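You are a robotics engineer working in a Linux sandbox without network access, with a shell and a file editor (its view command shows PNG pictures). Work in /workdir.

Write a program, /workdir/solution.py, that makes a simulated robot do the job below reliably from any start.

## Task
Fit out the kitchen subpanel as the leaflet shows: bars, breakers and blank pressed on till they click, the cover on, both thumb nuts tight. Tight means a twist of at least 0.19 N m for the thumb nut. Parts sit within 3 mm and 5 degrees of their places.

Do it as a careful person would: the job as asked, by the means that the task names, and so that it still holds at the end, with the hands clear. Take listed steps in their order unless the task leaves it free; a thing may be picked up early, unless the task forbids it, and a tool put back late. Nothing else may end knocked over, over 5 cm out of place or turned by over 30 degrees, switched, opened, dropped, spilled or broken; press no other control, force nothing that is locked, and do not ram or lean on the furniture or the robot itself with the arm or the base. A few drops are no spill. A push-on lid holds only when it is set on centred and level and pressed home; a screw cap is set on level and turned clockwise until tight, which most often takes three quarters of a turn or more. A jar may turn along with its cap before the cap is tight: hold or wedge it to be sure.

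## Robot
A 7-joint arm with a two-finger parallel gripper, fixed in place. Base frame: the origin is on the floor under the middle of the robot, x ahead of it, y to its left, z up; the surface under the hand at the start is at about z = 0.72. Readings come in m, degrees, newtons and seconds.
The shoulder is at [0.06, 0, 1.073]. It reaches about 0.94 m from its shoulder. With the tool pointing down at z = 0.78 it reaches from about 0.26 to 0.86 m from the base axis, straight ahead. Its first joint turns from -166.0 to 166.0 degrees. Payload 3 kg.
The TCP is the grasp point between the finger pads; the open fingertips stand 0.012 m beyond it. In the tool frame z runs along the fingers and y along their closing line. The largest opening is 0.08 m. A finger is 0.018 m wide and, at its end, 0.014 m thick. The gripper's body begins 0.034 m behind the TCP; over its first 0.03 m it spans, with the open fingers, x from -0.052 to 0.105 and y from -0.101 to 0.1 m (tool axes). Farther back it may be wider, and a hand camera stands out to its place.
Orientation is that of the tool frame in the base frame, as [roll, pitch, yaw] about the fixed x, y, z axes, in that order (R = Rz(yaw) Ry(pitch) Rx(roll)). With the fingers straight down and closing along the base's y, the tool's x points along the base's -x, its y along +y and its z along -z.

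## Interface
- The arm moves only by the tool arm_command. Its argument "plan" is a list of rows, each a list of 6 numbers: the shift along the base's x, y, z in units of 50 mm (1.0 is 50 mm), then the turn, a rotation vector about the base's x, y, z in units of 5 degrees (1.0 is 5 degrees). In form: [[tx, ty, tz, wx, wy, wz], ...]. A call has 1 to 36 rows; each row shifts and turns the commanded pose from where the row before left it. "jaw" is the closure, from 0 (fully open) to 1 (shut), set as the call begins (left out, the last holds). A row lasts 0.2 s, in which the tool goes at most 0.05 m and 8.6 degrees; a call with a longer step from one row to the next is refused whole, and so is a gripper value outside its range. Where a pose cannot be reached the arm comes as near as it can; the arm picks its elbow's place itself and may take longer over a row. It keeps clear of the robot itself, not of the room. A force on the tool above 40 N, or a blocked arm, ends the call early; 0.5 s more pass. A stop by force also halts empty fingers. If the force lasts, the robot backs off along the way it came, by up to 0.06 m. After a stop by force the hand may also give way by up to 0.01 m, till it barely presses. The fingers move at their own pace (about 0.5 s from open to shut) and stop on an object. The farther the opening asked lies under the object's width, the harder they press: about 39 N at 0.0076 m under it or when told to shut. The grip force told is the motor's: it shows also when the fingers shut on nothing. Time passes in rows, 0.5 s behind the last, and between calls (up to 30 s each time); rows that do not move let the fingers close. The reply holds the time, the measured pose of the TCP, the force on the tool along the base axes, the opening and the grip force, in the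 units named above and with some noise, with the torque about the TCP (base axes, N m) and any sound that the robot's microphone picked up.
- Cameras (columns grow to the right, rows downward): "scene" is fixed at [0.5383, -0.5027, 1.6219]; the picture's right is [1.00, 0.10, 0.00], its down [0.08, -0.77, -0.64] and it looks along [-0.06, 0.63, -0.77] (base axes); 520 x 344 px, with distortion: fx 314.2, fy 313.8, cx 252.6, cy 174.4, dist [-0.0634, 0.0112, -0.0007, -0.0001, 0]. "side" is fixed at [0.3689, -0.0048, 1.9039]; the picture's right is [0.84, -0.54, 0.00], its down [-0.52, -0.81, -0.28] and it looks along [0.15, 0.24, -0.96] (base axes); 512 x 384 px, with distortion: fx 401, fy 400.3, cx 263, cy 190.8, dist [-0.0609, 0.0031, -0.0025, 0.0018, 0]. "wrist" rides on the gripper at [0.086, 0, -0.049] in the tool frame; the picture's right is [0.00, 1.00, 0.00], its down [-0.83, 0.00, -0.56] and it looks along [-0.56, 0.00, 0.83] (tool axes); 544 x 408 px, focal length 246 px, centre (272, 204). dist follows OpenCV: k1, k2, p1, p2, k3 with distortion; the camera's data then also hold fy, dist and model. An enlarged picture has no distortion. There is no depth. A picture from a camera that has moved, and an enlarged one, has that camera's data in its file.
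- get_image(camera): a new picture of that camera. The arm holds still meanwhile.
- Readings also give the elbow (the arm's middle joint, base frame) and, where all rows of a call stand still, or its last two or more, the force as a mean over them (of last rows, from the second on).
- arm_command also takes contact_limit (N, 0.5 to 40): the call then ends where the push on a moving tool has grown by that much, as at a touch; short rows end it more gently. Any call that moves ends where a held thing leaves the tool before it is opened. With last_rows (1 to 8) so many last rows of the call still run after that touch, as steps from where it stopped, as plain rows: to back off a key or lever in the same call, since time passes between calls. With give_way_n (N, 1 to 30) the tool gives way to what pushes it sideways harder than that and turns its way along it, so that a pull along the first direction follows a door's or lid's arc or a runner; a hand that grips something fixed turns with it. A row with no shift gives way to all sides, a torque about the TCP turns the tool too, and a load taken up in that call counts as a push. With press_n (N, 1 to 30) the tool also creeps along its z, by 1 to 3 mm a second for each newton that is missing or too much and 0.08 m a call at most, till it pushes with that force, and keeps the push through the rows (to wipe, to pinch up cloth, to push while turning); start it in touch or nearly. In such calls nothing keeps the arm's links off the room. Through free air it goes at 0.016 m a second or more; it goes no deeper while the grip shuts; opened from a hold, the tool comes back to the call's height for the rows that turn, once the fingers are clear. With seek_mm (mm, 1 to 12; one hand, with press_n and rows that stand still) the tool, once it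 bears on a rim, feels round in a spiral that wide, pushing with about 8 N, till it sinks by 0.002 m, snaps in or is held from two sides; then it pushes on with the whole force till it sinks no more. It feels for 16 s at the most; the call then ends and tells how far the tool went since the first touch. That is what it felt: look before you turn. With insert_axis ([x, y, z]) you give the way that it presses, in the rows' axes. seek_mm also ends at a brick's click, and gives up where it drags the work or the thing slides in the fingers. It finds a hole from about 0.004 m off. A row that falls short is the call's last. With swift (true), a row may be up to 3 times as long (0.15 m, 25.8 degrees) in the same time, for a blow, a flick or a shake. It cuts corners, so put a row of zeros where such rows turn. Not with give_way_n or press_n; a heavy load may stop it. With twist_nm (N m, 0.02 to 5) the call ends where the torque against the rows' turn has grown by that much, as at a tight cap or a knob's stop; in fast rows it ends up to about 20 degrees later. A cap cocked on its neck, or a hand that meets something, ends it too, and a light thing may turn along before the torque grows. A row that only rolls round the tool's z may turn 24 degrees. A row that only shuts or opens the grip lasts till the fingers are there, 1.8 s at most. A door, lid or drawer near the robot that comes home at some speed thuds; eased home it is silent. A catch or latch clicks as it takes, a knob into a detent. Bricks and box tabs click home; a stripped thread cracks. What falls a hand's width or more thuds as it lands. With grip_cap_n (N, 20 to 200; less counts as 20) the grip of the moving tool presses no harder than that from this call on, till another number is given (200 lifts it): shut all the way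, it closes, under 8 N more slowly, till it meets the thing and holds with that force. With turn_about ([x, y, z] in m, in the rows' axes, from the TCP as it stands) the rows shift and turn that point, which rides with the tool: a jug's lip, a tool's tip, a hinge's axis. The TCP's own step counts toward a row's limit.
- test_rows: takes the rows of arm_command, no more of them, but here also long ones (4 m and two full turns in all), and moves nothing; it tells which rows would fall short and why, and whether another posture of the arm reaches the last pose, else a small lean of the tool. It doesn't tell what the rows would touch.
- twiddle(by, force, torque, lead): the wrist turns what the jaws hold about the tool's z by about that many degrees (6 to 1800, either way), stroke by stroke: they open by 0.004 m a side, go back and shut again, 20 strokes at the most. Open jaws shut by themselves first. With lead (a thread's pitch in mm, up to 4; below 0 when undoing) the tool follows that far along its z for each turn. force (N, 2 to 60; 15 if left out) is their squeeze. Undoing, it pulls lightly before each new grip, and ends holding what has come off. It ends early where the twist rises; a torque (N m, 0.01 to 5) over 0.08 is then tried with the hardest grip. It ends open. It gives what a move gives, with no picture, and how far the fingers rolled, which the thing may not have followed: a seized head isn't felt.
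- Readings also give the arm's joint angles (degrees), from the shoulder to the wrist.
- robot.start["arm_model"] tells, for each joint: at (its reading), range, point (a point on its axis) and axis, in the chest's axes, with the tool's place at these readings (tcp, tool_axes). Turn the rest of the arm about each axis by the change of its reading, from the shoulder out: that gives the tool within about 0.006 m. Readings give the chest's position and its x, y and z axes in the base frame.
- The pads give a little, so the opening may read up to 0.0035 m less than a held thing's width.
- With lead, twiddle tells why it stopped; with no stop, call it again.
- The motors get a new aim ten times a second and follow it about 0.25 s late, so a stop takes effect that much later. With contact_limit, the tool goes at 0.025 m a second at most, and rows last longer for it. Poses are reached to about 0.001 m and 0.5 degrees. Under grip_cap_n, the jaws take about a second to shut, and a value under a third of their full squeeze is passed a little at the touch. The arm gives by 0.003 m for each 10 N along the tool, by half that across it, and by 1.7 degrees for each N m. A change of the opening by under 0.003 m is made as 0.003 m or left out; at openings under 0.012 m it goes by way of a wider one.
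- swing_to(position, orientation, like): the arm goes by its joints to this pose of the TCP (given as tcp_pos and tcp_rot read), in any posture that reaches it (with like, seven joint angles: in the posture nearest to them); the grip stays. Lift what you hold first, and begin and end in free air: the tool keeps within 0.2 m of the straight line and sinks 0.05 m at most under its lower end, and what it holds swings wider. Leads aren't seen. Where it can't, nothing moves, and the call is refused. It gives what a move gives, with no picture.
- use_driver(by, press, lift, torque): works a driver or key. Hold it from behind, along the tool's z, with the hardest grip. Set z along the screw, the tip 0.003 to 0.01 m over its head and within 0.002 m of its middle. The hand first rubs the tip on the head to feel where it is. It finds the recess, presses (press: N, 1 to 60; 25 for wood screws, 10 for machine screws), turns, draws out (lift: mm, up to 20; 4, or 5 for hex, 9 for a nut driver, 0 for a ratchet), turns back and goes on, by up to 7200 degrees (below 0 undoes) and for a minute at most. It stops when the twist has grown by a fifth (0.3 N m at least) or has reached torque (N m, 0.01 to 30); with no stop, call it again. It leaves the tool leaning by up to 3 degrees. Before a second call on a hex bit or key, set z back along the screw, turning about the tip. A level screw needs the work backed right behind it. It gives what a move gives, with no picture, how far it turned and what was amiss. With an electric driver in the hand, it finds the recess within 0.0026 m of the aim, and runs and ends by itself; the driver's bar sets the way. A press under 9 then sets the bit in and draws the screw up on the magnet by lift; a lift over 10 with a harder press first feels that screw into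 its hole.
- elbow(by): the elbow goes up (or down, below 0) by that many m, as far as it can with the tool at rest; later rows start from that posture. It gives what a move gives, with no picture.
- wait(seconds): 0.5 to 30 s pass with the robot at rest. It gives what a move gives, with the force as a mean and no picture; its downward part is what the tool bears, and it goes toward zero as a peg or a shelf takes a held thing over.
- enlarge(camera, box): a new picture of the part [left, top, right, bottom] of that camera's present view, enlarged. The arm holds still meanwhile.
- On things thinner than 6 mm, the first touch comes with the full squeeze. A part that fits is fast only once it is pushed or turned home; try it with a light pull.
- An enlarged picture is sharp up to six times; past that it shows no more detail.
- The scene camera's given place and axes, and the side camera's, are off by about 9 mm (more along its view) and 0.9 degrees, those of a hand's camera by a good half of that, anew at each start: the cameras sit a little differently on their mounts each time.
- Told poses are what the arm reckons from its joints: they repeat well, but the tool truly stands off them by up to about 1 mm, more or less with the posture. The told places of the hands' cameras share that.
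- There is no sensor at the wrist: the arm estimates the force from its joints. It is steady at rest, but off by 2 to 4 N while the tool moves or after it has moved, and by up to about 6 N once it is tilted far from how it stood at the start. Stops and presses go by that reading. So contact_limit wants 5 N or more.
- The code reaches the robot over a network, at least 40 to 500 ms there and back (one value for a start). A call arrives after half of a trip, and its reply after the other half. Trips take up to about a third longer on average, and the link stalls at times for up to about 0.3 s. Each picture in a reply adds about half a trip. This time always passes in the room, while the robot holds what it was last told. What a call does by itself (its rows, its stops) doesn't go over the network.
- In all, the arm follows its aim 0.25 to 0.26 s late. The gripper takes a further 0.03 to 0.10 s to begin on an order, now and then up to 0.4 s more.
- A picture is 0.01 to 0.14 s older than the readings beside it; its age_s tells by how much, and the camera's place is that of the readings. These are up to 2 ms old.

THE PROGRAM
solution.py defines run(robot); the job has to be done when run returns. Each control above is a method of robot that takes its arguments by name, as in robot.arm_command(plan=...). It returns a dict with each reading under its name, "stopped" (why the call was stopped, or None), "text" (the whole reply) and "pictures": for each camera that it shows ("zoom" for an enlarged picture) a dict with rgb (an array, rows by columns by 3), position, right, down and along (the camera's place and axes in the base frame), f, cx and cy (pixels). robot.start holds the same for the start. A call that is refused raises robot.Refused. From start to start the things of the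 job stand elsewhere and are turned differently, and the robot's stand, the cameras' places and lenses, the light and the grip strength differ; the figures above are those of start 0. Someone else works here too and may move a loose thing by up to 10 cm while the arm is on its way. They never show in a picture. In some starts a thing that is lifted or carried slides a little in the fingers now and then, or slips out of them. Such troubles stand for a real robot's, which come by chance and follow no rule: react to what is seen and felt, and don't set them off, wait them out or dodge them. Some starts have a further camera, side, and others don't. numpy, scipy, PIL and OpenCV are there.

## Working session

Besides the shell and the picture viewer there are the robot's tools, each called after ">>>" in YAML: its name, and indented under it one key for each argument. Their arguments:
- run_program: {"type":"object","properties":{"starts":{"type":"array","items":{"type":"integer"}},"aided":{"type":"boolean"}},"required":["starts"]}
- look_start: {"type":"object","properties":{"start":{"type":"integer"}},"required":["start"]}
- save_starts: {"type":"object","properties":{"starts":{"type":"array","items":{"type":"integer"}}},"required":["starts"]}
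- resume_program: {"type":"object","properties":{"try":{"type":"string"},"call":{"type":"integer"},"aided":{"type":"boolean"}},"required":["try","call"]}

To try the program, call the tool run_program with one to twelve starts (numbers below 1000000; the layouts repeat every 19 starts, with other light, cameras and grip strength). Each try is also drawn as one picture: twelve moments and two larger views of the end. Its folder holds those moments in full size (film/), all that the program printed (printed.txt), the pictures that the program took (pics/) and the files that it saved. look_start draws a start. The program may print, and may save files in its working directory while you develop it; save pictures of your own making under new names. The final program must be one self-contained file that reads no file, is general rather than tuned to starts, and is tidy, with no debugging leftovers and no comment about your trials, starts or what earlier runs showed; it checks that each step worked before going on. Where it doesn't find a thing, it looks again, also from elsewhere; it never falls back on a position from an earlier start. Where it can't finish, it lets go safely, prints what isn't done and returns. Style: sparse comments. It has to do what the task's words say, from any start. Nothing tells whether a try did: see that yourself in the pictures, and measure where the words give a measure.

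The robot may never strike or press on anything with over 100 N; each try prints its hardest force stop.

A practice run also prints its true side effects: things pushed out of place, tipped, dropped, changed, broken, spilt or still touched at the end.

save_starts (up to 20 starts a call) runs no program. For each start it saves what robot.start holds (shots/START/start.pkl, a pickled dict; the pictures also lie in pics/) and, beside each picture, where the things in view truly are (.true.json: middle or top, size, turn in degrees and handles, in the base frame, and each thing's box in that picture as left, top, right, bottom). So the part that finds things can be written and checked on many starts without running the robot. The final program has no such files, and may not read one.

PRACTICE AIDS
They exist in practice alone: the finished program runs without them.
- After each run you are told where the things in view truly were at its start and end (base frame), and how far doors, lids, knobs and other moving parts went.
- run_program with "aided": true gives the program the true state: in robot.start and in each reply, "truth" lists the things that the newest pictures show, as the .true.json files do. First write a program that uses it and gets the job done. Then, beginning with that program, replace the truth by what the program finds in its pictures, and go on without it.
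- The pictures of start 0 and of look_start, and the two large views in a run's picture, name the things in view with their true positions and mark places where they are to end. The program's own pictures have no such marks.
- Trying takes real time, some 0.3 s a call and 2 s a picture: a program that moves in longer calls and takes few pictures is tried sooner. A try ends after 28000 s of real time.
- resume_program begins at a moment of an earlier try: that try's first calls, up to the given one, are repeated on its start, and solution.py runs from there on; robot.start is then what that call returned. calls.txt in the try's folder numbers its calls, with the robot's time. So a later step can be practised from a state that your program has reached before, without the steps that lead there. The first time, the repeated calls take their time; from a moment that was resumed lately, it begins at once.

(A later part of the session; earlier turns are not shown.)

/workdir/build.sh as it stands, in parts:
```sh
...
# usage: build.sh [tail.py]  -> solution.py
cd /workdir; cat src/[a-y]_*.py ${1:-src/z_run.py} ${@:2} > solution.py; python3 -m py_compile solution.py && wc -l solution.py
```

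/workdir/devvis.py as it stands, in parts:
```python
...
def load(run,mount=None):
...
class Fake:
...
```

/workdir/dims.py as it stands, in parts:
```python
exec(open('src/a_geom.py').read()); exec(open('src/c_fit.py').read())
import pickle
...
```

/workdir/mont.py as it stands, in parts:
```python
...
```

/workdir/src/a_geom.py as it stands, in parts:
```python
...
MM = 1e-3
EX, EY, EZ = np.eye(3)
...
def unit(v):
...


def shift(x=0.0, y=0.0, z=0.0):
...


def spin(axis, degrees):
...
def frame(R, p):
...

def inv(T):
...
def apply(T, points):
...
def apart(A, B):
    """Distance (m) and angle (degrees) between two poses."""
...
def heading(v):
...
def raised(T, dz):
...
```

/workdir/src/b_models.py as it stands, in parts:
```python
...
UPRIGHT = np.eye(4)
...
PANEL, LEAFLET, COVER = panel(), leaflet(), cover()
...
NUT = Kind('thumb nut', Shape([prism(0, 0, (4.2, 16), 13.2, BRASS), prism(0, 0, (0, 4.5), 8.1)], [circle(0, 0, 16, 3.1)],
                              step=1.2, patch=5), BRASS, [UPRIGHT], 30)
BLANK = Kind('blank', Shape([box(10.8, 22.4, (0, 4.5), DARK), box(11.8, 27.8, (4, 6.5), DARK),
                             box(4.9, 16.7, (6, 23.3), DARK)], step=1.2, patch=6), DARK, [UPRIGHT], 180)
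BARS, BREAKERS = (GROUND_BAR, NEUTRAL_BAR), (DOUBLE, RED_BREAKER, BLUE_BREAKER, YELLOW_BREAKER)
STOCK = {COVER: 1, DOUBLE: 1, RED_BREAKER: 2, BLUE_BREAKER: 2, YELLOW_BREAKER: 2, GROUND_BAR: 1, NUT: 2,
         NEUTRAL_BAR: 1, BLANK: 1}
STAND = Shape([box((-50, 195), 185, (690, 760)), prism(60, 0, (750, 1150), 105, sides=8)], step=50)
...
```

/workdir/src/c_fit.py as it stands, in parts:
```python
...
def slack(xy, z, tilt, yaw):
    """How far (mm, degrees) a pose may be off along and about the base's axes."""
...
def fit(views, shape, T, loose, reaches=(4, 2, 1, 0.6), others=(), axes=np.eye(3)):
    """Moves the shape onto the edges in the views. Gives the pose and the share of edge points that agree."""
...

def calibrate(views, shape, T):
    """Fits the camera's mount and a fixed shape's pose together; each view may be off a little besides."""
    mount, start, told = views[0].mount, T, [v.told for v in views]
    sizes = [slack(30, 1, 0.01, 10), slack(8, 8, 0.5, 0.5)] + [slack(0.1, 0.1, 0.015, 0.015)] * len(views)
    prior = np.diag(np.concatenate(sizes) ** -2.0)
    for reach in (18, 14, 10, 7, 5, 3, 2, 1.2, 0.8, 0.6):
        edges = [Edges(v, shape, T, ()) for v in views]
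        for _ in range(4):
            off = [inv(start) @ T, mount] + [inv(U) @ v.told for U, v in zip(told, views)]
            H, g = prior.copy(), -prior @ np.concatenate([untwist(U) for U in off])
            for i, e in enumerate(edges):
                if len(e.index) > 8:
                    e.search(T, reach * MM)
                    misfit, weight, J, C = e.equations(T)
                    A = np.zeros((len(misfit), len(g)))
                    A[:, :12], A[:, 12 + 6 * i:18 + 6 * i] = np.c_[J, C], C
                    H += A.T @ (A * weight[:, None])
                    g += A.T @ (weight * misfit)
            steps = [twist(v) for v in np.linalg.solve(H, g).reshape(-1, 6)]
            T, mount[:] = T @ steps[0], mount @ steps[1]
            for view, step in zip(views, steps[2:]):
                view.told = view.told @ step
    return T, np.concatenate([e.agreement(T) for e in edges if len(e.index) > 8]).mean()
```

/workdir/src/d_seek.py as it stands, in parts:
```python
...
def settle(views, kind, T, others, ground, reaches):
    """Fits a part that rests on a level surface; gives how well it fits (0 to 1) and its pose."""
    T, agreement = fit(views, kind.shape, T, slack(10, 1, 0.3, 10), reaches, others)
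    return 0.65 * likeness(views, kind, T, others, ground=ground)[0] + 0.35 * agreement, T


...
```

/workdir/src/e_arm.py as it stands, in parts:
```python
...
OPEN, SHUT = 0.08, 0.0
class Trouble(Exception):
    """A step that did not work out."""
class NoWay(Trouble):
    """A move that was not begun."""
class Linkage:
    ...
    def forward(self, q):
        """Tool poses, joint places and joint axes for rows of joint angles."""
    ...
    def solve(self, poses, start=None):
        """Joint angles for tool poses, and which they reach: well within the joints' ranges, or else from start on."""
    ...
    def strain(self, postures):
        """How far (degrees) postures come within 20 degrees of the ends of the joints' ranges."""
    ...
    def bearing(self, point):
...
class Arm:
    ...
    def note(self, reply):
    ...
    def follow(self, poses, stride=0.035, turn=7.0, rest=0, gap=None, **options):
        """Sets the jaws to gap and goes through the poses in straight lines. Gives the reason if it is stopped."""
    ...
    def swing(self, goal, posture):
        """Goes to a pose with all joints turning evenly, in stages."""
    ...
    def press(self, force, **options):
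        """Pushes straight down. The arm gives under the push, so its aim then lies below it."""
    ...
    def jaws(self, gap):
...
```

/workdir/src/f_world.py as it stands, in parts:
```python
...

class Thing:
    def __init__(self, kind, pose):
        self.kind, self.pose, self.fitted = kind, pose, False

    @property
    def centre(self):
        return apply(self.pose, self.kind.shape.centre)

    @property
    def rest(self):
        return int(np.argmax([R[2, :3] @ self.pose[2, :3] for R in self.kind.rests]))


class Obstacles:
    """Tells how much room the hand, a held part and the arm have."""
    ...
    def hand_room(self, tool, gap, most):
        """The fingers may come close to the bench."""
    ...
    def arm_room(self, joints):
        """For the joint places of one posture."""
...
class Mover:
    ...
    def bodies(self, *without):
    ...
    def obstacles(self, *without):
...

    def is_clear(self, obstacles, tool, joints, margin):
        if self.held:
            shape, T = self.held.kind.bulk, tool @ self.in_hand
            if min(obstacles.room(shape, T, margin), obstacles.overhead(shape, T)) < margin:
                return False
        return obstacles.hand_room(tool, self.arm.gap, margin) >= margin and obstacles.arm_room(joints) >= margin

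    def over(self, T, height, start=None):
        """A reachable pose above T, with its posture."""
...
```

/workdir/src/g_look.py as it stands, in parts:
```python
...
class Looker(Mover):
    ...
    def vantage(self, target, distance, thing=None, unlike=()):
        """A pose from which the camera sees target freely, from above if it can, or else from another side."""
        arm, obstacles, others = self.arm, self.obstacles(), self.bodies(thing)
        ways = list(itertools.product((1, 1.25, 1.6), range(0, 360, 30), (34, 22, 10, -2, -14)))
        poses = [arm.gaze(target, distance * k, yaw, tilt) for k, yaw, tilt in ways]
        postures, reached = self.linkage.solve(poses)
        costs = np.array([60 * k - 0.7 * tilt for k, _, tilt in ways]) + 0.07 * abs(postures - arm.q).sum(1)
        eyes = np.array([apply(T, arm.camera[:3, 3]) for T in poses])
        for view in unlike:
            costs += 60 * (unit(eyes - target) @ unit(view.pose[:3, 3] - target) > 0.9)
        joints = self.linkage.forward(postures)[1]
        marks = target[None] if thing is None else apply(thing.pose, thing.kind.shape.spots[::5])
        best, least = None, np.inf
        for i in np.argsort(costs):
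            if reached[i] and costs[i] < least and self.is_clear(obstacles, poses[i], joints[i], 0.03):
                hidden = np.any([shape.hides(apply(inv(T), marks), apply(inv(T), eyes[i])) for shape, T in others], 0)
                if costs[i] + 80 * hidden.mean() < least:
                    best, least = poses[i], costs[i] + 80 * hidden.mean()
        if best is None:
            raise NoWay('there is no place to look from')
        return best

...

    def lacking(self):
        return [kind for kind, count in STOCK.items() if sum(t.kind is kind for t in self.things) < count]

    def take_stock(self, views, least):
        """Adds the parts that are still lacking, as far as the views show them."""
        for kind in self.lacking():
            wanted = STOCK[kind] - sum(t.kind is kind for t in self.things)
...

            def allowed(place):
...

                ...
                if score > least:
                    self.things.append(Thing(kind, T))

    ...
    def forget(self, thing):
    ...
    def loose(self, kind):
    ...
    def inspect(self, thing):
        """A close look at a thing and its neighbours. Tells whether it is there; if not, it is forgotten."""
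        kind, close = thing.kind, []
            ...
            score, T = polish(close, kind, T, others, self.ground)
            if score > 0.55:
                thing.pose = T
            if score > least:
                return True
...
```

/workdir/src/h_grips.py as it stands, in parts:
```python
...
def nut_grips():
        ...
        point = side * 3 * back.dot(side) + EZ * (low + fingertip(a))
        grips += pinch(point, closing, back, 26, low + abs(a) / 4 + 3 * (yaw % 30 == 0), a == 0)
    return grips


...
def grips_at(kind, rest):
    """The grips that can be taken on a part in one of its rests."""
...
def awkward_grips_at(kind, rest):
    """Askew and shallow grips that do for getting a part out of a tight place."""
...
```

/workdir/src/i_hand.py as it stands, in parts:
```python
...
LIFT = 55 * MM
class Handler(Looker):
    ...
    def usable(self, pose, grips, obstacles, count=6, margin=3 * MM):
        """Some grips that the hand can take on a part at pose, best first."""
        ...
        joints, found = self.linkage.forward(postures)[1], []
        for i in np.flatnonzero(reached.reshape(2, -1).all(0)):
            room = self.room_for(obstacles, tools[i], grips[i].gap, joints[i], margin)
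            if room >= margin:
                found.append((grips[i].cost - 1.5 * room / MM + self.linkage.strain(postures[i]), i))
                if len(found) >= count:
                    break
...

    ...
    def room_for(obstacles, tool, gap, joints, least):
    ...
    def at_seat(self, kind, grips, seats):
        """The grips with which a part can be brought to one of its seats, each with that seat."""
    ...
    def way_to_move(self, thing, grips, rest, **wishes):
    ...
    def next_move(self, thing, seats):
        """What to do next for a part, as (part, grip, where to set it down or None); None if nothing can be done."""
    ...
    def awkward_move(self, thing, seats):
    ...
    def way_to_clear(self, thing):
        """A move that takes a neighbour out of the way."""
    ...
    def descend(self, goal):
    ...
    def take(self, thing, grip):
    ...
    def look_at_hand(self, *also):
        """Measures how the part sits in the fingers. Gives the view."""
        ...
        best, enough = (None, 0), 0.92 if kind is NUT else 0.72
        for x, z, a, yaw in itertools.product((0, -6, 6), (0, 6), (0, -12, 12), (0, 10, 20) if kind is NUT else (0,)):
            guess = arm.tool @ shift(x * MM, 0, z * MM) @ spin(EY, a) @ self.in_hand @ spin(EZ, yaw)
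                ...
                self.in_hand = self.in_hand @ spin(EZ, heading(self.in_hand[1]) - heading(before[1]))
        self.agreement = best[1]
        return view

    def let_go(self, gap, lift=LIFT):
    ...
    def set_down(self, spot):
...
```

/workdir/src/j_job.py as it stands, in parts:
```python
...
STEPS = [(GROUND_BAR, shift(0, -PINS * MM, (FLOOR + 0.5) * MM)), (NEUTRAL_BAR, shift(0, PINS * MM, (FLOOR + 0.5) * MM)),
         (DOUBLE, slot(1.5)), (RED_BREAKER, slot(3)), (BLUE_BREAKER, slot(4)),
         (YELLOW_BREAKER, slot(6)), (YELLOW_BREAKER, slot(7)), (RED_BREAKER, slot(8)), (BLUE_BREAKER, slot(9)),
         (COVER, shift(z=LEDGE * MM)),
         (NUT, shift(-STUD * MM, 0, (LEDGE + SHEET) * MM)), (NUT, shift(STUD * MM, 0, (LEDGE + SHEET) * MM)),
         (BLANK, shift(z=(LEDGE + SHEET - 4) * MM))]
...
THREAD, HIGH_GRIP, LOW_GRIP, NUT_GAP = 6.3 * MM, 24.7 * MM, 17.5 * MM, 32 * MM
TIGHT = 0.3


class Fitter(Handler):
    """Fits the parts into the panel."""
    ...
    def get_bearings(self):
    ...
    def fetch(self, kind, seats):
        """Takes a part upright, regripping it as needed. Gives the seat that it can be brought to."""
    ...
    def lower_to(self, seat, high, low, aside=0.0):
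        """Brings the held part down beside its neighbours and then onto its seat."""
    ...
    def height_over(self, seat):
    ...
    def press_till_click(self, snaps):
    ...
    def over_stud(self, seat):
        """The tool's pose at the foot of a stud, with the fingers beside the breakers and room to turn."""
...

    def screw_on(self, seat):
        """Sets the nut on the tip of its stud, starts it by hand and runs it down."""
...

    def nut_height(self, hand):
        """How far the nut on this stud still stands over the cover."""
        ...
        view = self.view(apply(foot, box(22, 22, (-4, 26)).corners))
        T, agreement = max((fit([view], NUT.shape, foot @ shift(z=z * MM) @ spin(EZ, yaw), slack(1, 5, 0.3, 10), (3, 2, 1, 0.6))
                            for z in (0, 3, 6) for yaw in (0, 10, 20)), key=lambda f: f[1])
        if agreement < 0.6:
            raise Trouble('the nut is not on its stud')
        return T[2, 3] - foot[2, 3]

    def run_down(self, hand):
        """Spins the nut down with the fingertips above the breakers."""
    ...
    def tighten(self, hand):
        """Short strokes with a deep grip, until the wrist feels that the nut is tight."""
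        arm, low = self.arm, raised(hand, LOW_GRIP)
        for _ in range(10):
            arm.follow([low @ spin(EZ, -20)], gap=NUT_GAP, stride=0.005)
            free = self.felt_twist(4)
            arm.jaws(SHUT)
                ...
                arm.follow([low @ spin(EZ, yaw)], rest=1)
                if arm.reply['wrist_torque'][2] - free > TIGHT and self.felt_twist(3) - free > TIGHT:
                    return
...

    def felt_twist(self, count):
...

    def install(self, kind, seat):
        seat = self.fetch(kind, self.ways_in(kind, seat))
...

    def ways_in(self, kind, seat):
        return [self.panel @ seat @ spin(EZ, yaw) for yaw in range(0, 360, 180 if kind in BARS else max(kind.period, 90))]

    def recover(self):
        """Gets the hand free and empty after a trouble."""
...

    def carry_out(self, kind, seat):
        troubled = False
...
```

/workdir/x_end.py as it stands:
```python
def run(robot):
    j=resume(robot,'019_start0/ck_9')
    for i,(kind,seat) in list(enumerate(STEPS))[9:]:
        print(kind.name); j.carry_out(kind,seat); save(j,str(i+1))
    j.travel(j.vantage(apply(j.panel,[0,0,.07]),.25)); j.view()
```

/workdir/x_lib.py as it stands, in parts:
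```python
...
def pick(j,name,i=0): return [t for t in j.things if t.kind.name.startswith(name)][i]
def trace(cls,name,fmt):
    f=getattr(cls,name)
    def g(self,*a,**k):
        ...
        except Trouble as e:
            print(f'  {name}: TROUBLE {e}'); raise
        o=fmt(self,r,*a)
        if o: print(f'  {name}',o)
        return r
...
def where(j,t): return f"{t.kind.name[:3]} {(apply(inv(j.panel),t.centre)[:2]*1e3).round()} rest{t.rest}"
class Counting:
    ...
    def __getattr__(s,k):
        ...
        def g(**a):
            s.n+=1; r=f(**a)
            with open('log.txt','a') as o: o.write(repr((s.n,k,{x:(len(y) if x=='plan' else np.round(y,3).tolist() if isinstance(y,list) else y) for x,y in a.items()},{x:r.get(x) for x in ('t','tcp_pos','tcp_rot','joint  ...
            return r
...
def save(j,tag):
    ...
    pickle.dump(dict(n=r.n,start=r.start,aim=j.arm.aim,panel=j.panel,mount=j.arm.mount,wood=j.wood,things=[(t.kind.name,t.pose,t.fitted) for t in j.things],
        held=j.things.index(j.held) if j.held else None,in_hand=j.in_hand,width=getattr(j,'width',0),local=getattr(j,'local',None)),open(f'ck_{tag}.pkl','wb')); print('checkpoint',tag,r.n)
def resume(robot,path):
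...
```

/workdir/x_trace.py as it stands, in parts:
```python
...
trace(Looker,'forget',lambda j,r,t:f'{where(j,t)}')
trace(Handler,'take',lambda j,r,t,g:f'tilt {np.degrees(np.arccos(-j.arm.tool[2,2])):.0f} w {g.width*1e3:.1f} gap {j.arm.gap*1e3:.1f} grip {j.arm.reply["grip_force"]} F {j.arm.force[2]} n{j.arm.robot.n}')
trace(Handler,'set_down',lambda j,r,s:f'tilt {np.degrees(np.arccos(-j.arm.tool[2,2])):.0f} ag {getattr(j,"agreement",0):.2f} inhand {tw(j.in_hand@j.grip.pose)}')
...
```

```bash
cd /workdir; cp -r src src_v1
cat t_plan.py; cat > t_x.py <<'E'
exec(open('/workdir/devvis.py').read())
KINDS={k.name:k for k in list(STOCK)+[LEAFLET]}
L=pickle.load(open('runs/026_start0/ck_11.pkl','rb')); j=Fitter(Fake(0)); j.panel=L['panel']
for n,T,f in L['things']: j.things.append(Thing(KINDS[n],T)); j.things[-1].fitted=f
goal=frame(Rotation.from_euler('xyz',[-179.9,-22,43.3],degrees=True).as_matrix(),[0.5286,0.0733,0.7926]); j.arm.gap=.039
ob=j.obstacles()
for h in (0,.1,.13,.16,.19,.23,.28):
    T,q=j.over(goal,h); print(h,None if T is None else (T[:3,3].round(3),q.round(),round(ob.hand_room(T,.039,.05)*1e3),round(ob.arm_room(j.linkage.forward(q)[1][0])*1e3)))
print(j.linkage.easy.T)
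E
python3 t_x.py
```

```text
exec(open('/workdir/devvis.py').read())
import sys
KINDS={k.name:k for k in list(STOCK)+[LEAFLET]}
def seats_of(j):
    P=j.panel; sl=lambda i:P@shift((i-5)*PITCH*MM,0,BED*MM)
    two=lambda T:[T,T@spin(EZ,180)]
    return [(GROUND_BAR,two(P@shift(0,-.072,.0135))),(NEUTRAL_BAR,two(P@shift(0,.072,.0135))),(DOUBLE,[sl(1.5)]),(RED_BREAKER,[sl(3)]),(BLUE_BREAKER,[sl(4)]),(YELLOW_BREAKER,[sl(6)]),(YELLOW_BREAKER,[sl(7)]),(RED_BREAKER,[sl(8)]),(BLUE_BREAKER,[sl(9)]),(COVER,two(P@shift(z=.066)))]+[(NUT,[P@shift(x,0,.0785)@spin(EZ,a) for a in range(0,360,45)]) for x in (-.138,.138)]+[(BLANK,two(P@shift(z=.064)))]
for s in eval(sys.argv[1]):
    try: L=pickle.load(open(f'lay/{s}.pkl','rb'))
    except Exception: continue
    j=Handler(Fake(s)); j.panel=L['panel']; j.things=[Thing(KINDS[n],T) for n,T in L['things']]; out=[]; t0=time.time()
    S=seats_of(j)
    if len(sys.argv)>2: S=S[:9]+S[10:]
    for kind,seats in S:
        o=''
        for k in range(8):
            c=[t for t in j.things if t.kind is kind and not t.fitted]
            if not c: o+='?'; break
            mv=next((m for m in (j.next_move(t,seats) for t in c) if m),None) or next((m for m in (j.way_to_clear(t) for t in c) if m),None)
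            if mv is None:
                mv=next((m for m in (j.awkward_move(t,seats) for t in c) if m),None); o+='!'
            if mv is None:
                t=c[0]; o+=f'X{(apply(inv(j.panel),t.centre)[:2]*1e3).round()} r{np.linalg.norm((t.centre-j.linkage.shoulder)[:2]):.2f} rest{t.rest} yaw{heading((inv(j.panel)@t.pose)[:,1]):.0f}'; t.pose=seats[0]; t.fitted=True; break
            t,g,spot=mv; tilt=np.degrees(np.arccos(-(t.pose@g.pose)[2,2]))
            if spot is not None:
                r=t.rest; t.pose=spot; o+=('c' if t.kind is not kind else 'm' if t.rest==r else 'u')+f'{tilt:.0f}'
            elif t.rest: 
                o+='r'; U=shift(*t.pose[:2,3],j.ground)@spin(EZ,heading(t.pose[:,0]))@shift(y=.004); t.pose=U
            else: t.pose=seats[0]; t.fitted=True; o+='F'; break
        out.append(kind.name[:3]+':'+o) if '!' in o or 'c' in o or '?' in o else 0
    print(s,f'{time.time()-t0:.0f}s',' '.join(out),flush=True)
0 (array([0.529, 0.073, 0.793]), array([ -31.,   28.,   28.,  149.,  -27.,   -9., -204.]), 15, 83)
0.1 (array([0.529, 0.073, 0.82 ]), array([ -40.,   24.,   38.,  150.,  -27.,   -5., -204.]), 28, 78)
0.13 (array([0.574, 0.08 , 0.85 ]), array([ -46.,   26.,   46.,  143.,  -25.,    4., -204.]), 42, 94)
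0.16 None
0.19 None
0.23 None
0.28 None
[[-155.5  -90.5  -52.5   36.  -102.5  -29.  -203.5]
 [ 155.5   90.5   52.5  170.5  102.5  175.   113.5]]
```

```bash
cd /workdir; python3 - <<'E'
def sub(f,a,b):
    s=open(f).read(); assert s.count(a)==1,(f,a,s.count(a)); open(f,'w').write(s.replace(a,b))
s=open('src/f_world.py').read()
a=s.index("    def is_clear")
s=s[:a]+'''    def leeway(self, obstacles, tool, joints, most):
        """How much room the hand, what it holds and the arm have, up to most."""
        rooms = [obstacles.hand_room(tool, self.arm.gap, most), obstacles.arm_room(joints)]
        if self.held:
            shape, T = self.held.kind.bulk, tool @ self.in_hand
            rooms += [obstacles.room(shape, T, most), obstacles.overhead(shape, T)]
        return min(rooms)

    def is_free(self, obstacles, first, last, margin):
        """Whether the joints can turn evenly from one posture to another."""
        path = np.linspace(first, last, int(abs(last - first).max() / 3) + 2)
        tools, joints, _ = self.linkage.forward(path)
        return all(self.leeway(obstacles, T, j, margin) >= margin for T, j in zip(tools, joints))

    def ladder(self, obstacles, T, start=None):
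        """The poses above T that the hand can rise to in a straight line, as (pose, posture, room)."""
        out, best = unit((T[:3, 3] - self.linkage.shoulder) * [1, 1, 0]), []
        lifts = np.arange(0, max(self.ground + 0.3 - T[2, 3], 0.05), 0.025)
        for slope in (0, 0.25, -0.25, 0.5, -0.5):
            poses = [shift(*(lift * (EZ + slope * out))) @ T for lift in lifts]
            postures, reached = self.linkage.solve(poses, start)
            reached[0] |= start is not None
            rungs = []
            for pose, posture, joints, fine in zip(poses, postures, self.linkage.forward(postures)[1], reached):
                room = self.leeway(obstacles, pose, joints, CLEAR)
                if not fine or (rungs and room < min(rungs[0][2] - 2 * MM, CLEAR / 2)):
                    break
                rungs.append((pose, posture, room))
            best = max(best, rungs, key=lambda way: len(way) - 1.5 * (way is rungs and slope != 0))
            if len(best) >= min(len(lifts), 6):
                break
        return best

    def overhead(self, posture):
        """A posture high over the bench, turned like the given one."""
        tool = self.linkage.forward(posture)[0][0]
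        return np.array([self.linkage.bearing(tool[:3, 3]), -12, 0, 126, 0, 66, posture[6]])

    def route(self, goal):
        """Where to rise to, the postures to pass through, and where to come down from."""
        obstacles = self.obstacles()
        ladders = self.ladder(obstacles, self.arm.aim, self.arm.q), self.ladder(obstacles, goal)
        if not all(ladders):
            raise NoWay('the place is out of reach')
        for margin in (CLEAR, CLEAR / 2, CLEAR / 5):
            ups, downs = ([rung for rung in rungs if rung[2] >= margin] for rungs in ladders)
            if not (ups and downs):
                continue
            heights = self.ground + np.array([0, 0.1, 0.13, 0.16, 0.19, 0.23, 0.28])
            pairs = [[min(rungs, key=lambda rung: abs(rung[0][2, 3] - z)) for rungs in (ups, downs)] for z in heights]
            tried = []
            for up, down in pairs:
                if (id(up), id(down)) not in tried and self.is_free(obstacles, up[1], down[1], margin):
                    return up[0], [down[1]], down[0]
                tried.append((id(up), id(down)))
            for up, down in (pairs[3], pairs[-1]):
                over = [self.overhead(up[1]), self.overhead(down[1])]
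                for via in ([np.mean(over + [up[1], down[1]], 0)], [np.mean(over, 0)], over):
                    path = [up[1]] + via + [down[1]]
                    if all(self.is_free(obstacles, a, b, margin) for a, b in zip(path, path[1:])):
                        return up[0], path[1:], down[0]
        raise NoWay('there is no free way')

    def travel(self, goal):
        """Up, across and down to goal, no higher than is needed."""
        arm = self.arm
        start, postures, end = self.route(goal)
        stopped = apart(start, arm.aim)[0] > MM and arm.follow([start])
        for posture, T in zip(postures, list(self.linkage.forward(postures)[0][:-1]) + [end]):
            stopped = stopped or arm.swing(T, posture)
        stopped = stopped or (apart(end, goal)[0] > 0.1 * MM and arm.follow([goal]))
        if stopped or apart(arm.tool, goal)[0] > 5 * MM:
            raise Trouble(f'the arm did not arrive ({stopped})')
'''
s=s.replace("class Thing:","CLEAR = 22 * MM\n\n\nclass Thing:")
open('src/f_world.py','w').write(s)
sub('src/g_look.py',"self.is_clear(obstacles, poses[i], joints[i], 0.03):","self.leeway(obstacles, poses[i], joints[i], 0.03) >= 0.03:")
sub('src/g_look.py',"+ 0.07 * abs(postures - arm.q).sum(1)\n","+ 0.07 * abs(postures - arm.q).sum(1)\n        costs += self.linkage.strain(postures)\n")
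sub('src/i_hand.py',"""        for i in np.flatnonzero(reached.reshape(2, -1).all(0)):
            room = self.room_for(obstacles, tools[i], grips[i].gap, joints[i], margin)
            if room >= margin:
                found.append((grips[i].cost - 1.5 * room / MM + self.linkage.strain(postures[i]), i))
""","""        costs = [grip.cost for grip in grips] + 1.5 * self.linkage.strain(postures[:len(grips)])
        for i in sorted(np.flatnonzero(reached.reshape(2, -1).all(0)), key=lambda i: costs[i]):
            room = self.room_for(obstacles, tools[i], grips[i].gap, joints[i], margin)
            if room >= margin:
                found.append((costs[i] - 1.5 * room / MM, i))
""")
s=open('src/j_job.py').read()
a=s.index("    def screw_on"); b=s.index("    def nut_height")
s=s[:a]+'''    def start_nut(self, seat):
        """Sets the nut on the tip of its stud and gives it a first turn."""
        arm, thing = self.arm, self.held
        yaw = heading((inv(self.panel) @ self.over_stud(seat))[:3, 1]) + 15 - heading(self.in_hand[1])
        start = shift(*seat[:3, 3] + THREAD * EZ) @ spin(EZ, yaw)
        self.lower_to(start, 0.035, 0.02)
        if self.height_over(start) > 1.7 * MM:
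            arm.press(8, seek_mm=4)
            arm.follow([arm.tool])
        self.look_at_hand()
        if self.height_over(start) > 1.7 * MM:
            raise Trouble('the nut does not find its stud')
        arm.follow([raised(arm.aim, -1.5 * MM) @ spin(EZ, 30)])
        self.held, thing.pose, thing.fitted = None, self.panel @ seat, True

    def screw_down(self, seat):
        arm, hand = self.arm, self.local @ inv(self.panel) @ self.over_stud(seat)
        if np.linalg.norm((arm.tool - hand)[:3, 3]) > 0.04:
            arm.jaws(NUT_GAP)
            self.travel(raised(hand, 0.07))
        try:
            self.run_down(hand)
            self.tighten(hand)
        finally:
            arm.follow([raised(arm.aim, 0.02), raised(hand, 0.09)], gap=NUT_GAP, stride=0.02)

'''+s[b:]
s=s.replace("""        if agreement < 0.6:
            raise Trouble('the nut is not on its stud')""","""        if agreement < 0.6:
            self.forget(self.occupant(inv(self.panel) @ foot))
            raise Trouble('the nut is not on its stud')""")
s=s.replace("""        for _ in range(10):
            arm.follow([low @ spin(EZ, -20)], gap=NUT_GAP, stride=0.005)
            free = self.felt_twist(4)""","""        for least in TIGHT + np.linspace(0.13, 0.04, 8):
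            arm.follow([low @ spin(EZ, -20)], gap=NUT_GAP, stride=0.005)
            free = self.felt_twist(5)""")
s=s.replace("- free > TIGHT and self.felt_twist(3) - free > TIGHT:","- free > least and self.felt_twist(3) - free > least:")
s=s.replace("TIGHT = 0.3\n","TIGHT = 0.19\n")
a=s.index("    def install"); b=s.index("    def ways_in")
s=s[:a]+'''    def occupant(self, seat):
        place = (self.panel @ seat)[:3, 3]
        return next((t for t in self.things if t.fitted and np.linalg.norm(t.pose[:3, 3] - place) < 3 * MM
                     and t.kind is not COVER), None)

    def clear_sides(self, seat):
        """Moves off the small parts that could not be got at with the cover on."""
        for thing in self.loose(NUT) + self.loose(BLANK):
            covered = Obstacles(self.bodies(thing) + [(COVER.bulk, self.panel @ seat), (STAND, UPRIGHT)], self.panel)
            grips = grips_at(thing.kind, thing.rest)
            if thing in self.things and not self.usable(thing.pose, grips, covered, 1, 5 * MM) and self.inspect(thing):
                wishes = dict(rest=thing.rest, then=[grip for grip in grips if grip.final or thing.rest])
                move = (self.way_to_move(thing, grips, **wishes)
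                        or self.way_to_move(thing, awkward_grips_at(thing.kind, thing.rest), **wishes))
                if move:
                    self.take(*move[:2])
                    self.set_down(move[2])

    def press_home(self):
        """Presses on again what has been heard to pop off."""
        arm, covered = self.arm, any(t.kind is COVER and t.fitted for t in self.things)
        kinds = BREAKERS + (BLANK,) + (() if covered else BARS)
        for thing in sorted(self.things, key=lambda t: np.linalg.norm(t.centre - arm.tool[:3, 3])):
            if arm.pops and thing.fitted and thing.kind in kinds:
                grips = [grip for grip in grips_at(thing.kind, 0) if grip.final]
                for grip in list(self.at_seat(thing.kind, grips, [thing.pose]))[-1:]:
                    goal = raised(thing.pose @ grip.pose, 5 * MM * (thing.kind in BREAKERS))
                    arm.jaws(grip.width + 8 * MM)
                    self.travel(raised(goal, LIFT))
                    self.descend(goal)
                    arm.jaws(SHUT)
                    arm.pops -= self.press_till_click(arm.snaps)
                    self.let_go(grip.width + 8 * MM)
        arm.pops = 0

    def install(self, kind, seat):
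        if kind is COVER:
            self.clear_sides(seat)
        if not (kind is NUT and self.occupant(seat)):
            put = {COVER: self.lay_on, NUT: self.start_nut}.get(kind, self.snap_in)
            put(self.fetch(kind, self.ways_in(kind, seat)))
        if kind is NUT:
            self.screw_down(seat)

'''+s[b:]
a=s.index("    def carry_out")
s=s[:a]+'''    def persist(self, action, *args):
        """Does something, clearing up and trying again after each trouble."""
        for attempt in range(12):
            try:
                if attempt:
                    self.recover()
                return action(*args)
            except Trouble as trouble:
                last = trouble
                print(f'Trying again: {trouble}.')
        raise last

    def carry_out(self, kind, seat):
        self.persist(self.install, kind, seat)
        self.persist(self.press_home)

    def stand_back(self):
        """Sets down what is still held and takes the hand clear."""
        arm = self.arm
        with contextlib.suppress(Trouble):
            self.persist(self.recover)
        with contextlib.suppress(Trouble):
            self.travel(self.linkage.forward(self.overhead(arm.q))[0][0])
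'''
open('src/j_job.py','w').write(s)
open('src/z_run.py','w').write('''

def run(robot):
    fitter, done = Fitter(robot), 0
    try:
        fitter.get_bearings()
        for kind, seat in STEPS:
            fitter.carry_out(kind, seat)
            done += 1
    except Trouble as trouble:
        print(f'Giving up: {trouble}. Not fitted: {", ".join(kind.name for kind, _ in STEPS[done:])}.')
    else:
        print('The subpanel is fitted out.')
    if fitter.panel is not None:
        fitter.stand_back()
''')
s=open('x_lib.py').read()
s=s.replace("def trace(cls,name,fmt):","def note(*a):\n    with open('trace.txt','a') as o: print(*a,file=o)\ndef trace(cls,name,fmt):").replace("print(f'  {name}: TROUBLE {e}'); raise","note(f'  {name}: TROUBLE {e} n{getattr(self,\"arm\",self).robot.n}'); raise").replace("if o: print(f'  {name}',o)","if o: note(f'  {name}',o,f'n{getattr(self,\"arm\",self).robot.n}')").replace("print('checkpoint',tag,r.n)","note('checkpoint',tag,r.n)")
s=s.replace("'wrist_force','finger_gap'","'wrist_force','wrist_torque','finger_gap'")
open('x_lib.py','w').write(s)
s=open('x_trace.py').read().replace(" n{j.arm.robot.n}","")
s+="trace(Mover,'route',lambda j,r,g:len(r[1])>1 and f'via {len(r[1])}')\n"
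open('x_trace.py','w').write(s)
open('x_all.py','w').write('''
_run=run
_gb=Fitter.get_bearings
def gb(j):
    _gb(j); note('stock',[where(j,t) for t in j.things],'lacking',[k.name for k in j.lacking()]); save(j,'0'); j.count=0
Fitter.get_bearings=gb
_co=Fitter.carry_out
def co(j,kind,seat):
    note(kind.name); _co(j,kind,seat); j.count+=1; save(j,str(j.count))
Fitter.carry_out=co
def run(robot): _run(Counting(robot))
''')
E
cat > t_route.py <<'E'
exec(open('/workdir/devvis.py').read())
import sys
KINDS={k.name:k for k in list(STOCK)+[LEAFLET]}
for s in eval(sys.argv[1]):
    try: L=pickle.load(open(f'lay/{s}.pkl','rb'))
    except Exception: continue
    j=Fitter(Fake(s)); j.panel=L['panel']; j.things=[Thing(KINDS[n],T) for n,T in L['things']]; out=[]; t0=time.time(); a=j.arm; stat={}; tr=0
    def go(T,tag):
        global tr
        t=time.time()
        try:
            r=j.route(T); k=len(r[1]); a.q=j.linkage.solve(T)[0][0]; a.aim=a.tool=T
        except NoWay as e: k='X'; out.append(f'[{tag} {e}]')
        stat[k]=stat.get(k,0)+1; tr=max(tr,time.time()-t)
    for kind,seat in STEPS:
        seats=j.ways_in(kind,seat); o=''
        if kind is COVER:
            for t in j.loose(NUT)+j.loose(BLANK):
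                covered = Obstacles(j.bodies(t) + [(COVER.bulk, j.panel @ seat), (STAND, UPRIGHT)], j.panel); grips=grips_at(t.kind,t.rest)
                if not j.usable(t.pose, grips, covered, 1, 5 * MM):
                    w=dict(rest=0,then=[g for g in grips if g.final]); m=j.way_to_move(t,grips,**w); tag='side'
                    if not m: m=j.way_to_move(t,awkward_grips_at(t.kind,0),**w); tag='side!'
                    out.append(f'{tag}:{t.kind.name[:3]}{(apply(inv(j.panel),t.centre)[:2]*1e3).round()}{"" if m else "X"}')
                    if m: t.pose=m[2]
        for k in range(8):
            c=j.loose(kind)
            if not c: o+='?'; break
            mv=next((m for m in (j.next_move(t,seats) for t in c) if m),None)
            if mv is None: mv=next((m for m in (j.awkward_move(t,seats) for t in c) if m),None); o+='!'
            if mv is None: mv=next((m for m in (j.way_to_clear(t) for t in c) if m),None); o+='c'
            if mv is None:
                t=c[0]; o+=f'X{(apply(inv(j.panel),t.centre)[:2]*1e3).round()} r{np.linalg.norm((t.centre-j.linkage.shoulder)[:2]):.2f} rest{t.rest}'; t.pose=seats[0]; t.fitted=True; break
            t,g,spot=mv
            go(j.vantage(t.centre,.3 if kind is COVER else .2,t),'look'); a.gap=g.gap; go(raised(t.pose@g.pose,LIFT),'hover '+t.kind.name)
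            if spot is not None:
                j.held,j.in_hand=t,inv(g.pose); a.gap=g.width; go(raised(spot@g.pose,.04),'down '+t.kind.name); j.held=None; t.pose=spot
            elif t.rest: t.pose=t.pose@inv(t.kind.rests[1])@shift(y=.004)
            else:
                S=j.at_seat(kind,[g],seats)[g]; j.held,j.in_hand=t,inv(g.pose); a.gap=g.width; go(raised(S@g.pose,.078 if kind in BARS+BREAKERS else .04),'seat '+t.kind.name); j.held=None; t.pose=S; t.fitted=True; a.aim=raised(S@g.pose,.08); break
        if o: out.append(kind.name[:3]+':'+o)
    print(s,f'{time.time()-t0:.0f}s route max {tr:.1f}s',stat,' '.join(out),flush=True)
E
export OMP_NUM_THREADS=1; (python3 t_route.py "range(0,10)" > a.txt 2>&1 & python3 t_route.py "range(10,19)" > b.txt 2>&1; wait); cat a.txt b.txt
```

```text
0 10s route max 0.2s {1: 67} side:thu[ 121. -142.]
1 10s route max 0.1s {1: 82} 
2 10s route max 0.1s {1: 82} 
3 8s route max 0.1s {1: 67} 
4 14s route max 0.2s {1: 79} gro:!c blu:! side:thu[ 129. -162.]
5 13s route max 0.2s {1: 76} side!:thu[  58. -138.]X side!:thu[-179. -100.] thu:!cX[  58. -138.] r0.35 rest0
6 9s route max 0.1s {1: 64} side!:thu[ -21. -165.]
8 13s route max 0.1s {1: 79} red:! side!:thu[118. 138.]
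10 10s route max 0.1s {1: 65} side!:thu[ -33. -176.] side!:thu[  83. -140.]
11 14s route max 0.1s {1: 68} neu:!cX[ 14. 239.] r0.72 rest1 yel:! side:thu[ -99. -160.]
12 11s route max 0.1s {1: 76} side:thu[  53. -161.] side:thu[-114. -162.]
14 10s route max 0.2s {1: 70} side:thu[ 130. -150.] side!:thu[-180.  -76.]
15 10s route max 0.1s {1: 73} side!:thu[-138. -146.] side!:thu[ -29. -135.]
16 10s route max 0.1s {1: 76} side!:thu[ -28. -149.] side:thu[ 163. -162.]
17 13s route max 0.1s {1: 78, 'X': 1} [down blue breaker there is no free way] blu:! side!:thu[  59. -152.]
18 14s route max 0.1s {1: 88} blu:!
```

```bash
cd /workdir; python3 - <<'E'
def sub(f,a,b):
    s=open(f).read(); assert s.count(a)==1,(f,a,s.count(a)); open(f,'w').write(s.replace(a,b))
sub('src/c_fit.py',"def calibrate(",'''def fit_part(views, kind, T, *args):
    """Like fit. A nut counts as round: it keeps the turn that it is given."""
    if kind is not NUT:
        return fit(views, kind.shape, T, *args)
    found, agreement = max((fit(views, kind.shape, T @ spin(EZ, yaw), *args) for yaw in (0, 10, 20)), key=lambda f: f[1])
    return found @ spin(EZ, heading((inv(found) @ T)[:, 0])), agreement


def calibrate(''')
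sub('src/d_seek.py',"T, agreement = fit(views, kind.shape, T, slack(10, 1, 0.3, 10), reaches, others)","T, agreement = fit_part(views, kind, T, slack(10, 1, 0.3, 10), reaches, others)")
s=open('src/i_hand.py').read()
a=s.index("        for x, z, a, yaw in itertools.product((0, -6, 6)"); b=s.index("        self.agreement = best[1]")
s=s[:a]+'''        for x, z, a in itertools.product((0, -6, 6), (0, 6), (0, -12, 12)):
            guess = arm.tool @ shift(x * MM, 0, z * MM) @ spin(EY, a) @ self.in_hand
            found = fit_part([view], kind, guess, loose, (3, 2, 1, 0.6), self.bodies(), arm.tool[:3, :3])
            best = max(best, found, key=lambda f: f[1])
            if best[1] > enough:
                break
        if best[1] > 0.4:
            self.in_hand = inv(arm.tool) @ best[0]
'''+s[b:]
open('src/i_hand.py','w').write(s)
sub('src/j_job.py',"""        T, agreement = max((fit([view], NUT.shape, foot @ shift(z=z * MM) @ spin(EZ, yaw), slack(1, 5, 0.3, 10), (3, 2, 1, 0.6))
                            for z in (0, 3, 6) for yaw in (0, 10, 20)), key=lambda f: f[1])""","""        T, agreement = max((fit_part([view], NUT, raised(foot, z * MM), slack(1, 5, 0.3, 10), (3, 2, 1, 0.6))
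                            for z in (0, 3, 6)), key=lambda f: f[1])""")
sub('src/h_grips.py',"low + abs(a) / 4 + 3 * (yaw % 30 == 0), a == 0)","low + abs(a) / 4 + (yaw % 45 > 0), a == 0)")
sub('src/g_look.py',"self.things.append(Thing(kind, T))","self.things.append(Thing(kind, self.squared(kind, T)))")
sub('src/g_look.py',"""            if score > 0.55:
                thing.pose = T
            if score > least:""","""            if score > 0.55:
                thing.pose = self.squared(kind, T)
            if score > least:""")
sub('src/g_look.py',"    def lacking(self):",'''    def squared(self, kind, T):
        """A nut is taken as square to the panel, so that it can be gripped along the walls."""
        return T @ spin(EZ, heading((inv(T) @ self.panel)[:, 0])) if kind is NUT else T

    def lacking(self):''')
s=open('t_route.py').read().replace("j.things=[Thing(KINDS[n],T) for n,T in L['things']]","j.things=[Thing(KINDS[n],j.squared(KINDS[n],T)) for n,T in L['things']]")
s=s.replace("k='X'; out.append(f'[{tag} {e}]')","k='X'; out.append(f'[{tag} {e}]'); ob=j.obstacles(); print([(round(r[2]*1e3),r[1].round()) for r in j.ladder(ob,a.aim,a.q)],'\\n',[(round(r[2]*1e3),r[1].round()) for r in j.ladder(ob,T)])")
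open('t_route.py','w').write(s)
E
export OMP_NUM_THREADS=1; (python3 t_route.py "[0,4,5,6,8,10,11]" > a.txt 2>&1 & python3 t_route.py "[12,14,15,16,17]" > b.txt 2>&1; wait); cat a.txt b.txt
```

```text
0 9s route max 0.1s {1: 69, 2: 1} 
4 11s route max 0.1s {1: 79} gro:!c blu:! side:thu[ 129. -162.]
5 10s route max 0.1s {1: 79} side!:thu[  58. -138.] side!:thu[-179. -100.]
6 8s route max 0.1s {1: 64} side!:thu[ -21. -165.]
8 11s route max 0.1s {1: 79} red:! side!:thu[118. 138.]
10 8s route max 0.1s {1: 65} side!:thu[ -33. -176.] side!:thu[  83. -140.]
11 13s route max 0.1s {1: 68} neu:!cX[ 14. 239.] r0.72 rest1 yel:! side:thu[ -99. -160.]
12 10s route max 0.1s {1: 76} side:thu[  53. -161.] side:thu[-114. -162.]
14 8s route max 0.1s {1: 70} side:thu[ 130. -150.] side:thu[-180.  -76.]
15 9s route max 0.1s {1: 73} side!:thu[-138. -146.] side!:thu[ -29. -135.]
16 8s route max 0.1s {1: 76} side:thu[ -28. -149.] side:thu[ 163. -162.]
[(10, array([ 24.,   3.,   1., 169.,  75.,  12.,  -9.]))] 
 [(22, array([ 32.,  36.,  -1., 112.,  -4.,  45., -55.])), (22, array([ 32.,  33.,  -1., 112.,  -4.,  48., -55.])), (22, array([ 32.,  30.,  -0., 113.,  -4.,  50., -56.])), (22, array([ 32.,  27.,  -0., 113.,  -3.,  53., -56.])), (22, array([ 32.,  24.,  -0., 112.,  -3.,  56., -56.])), (22, array([ 32.,  22.,  -0., 112.,  -3.,  59., -56.])), (22, array([ 32.,  20.,  -0., 111.,  -3.,  62., -56.])), (22, array([ 32.,  18.,  -0., 110.,  -3.,  65., -56.])), (22, array([ 32.,  16.,  -0., 109.,  -3.,  68., -56.])), (22, array([ 32.,  14.,  -0., 107.,  -3.,  71., -57.]))]
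17 11s route max 0.2s {1: 78, 'X': 1} [down blue breaker there is no free way] blu:! side:thu[  59. -152.]
```

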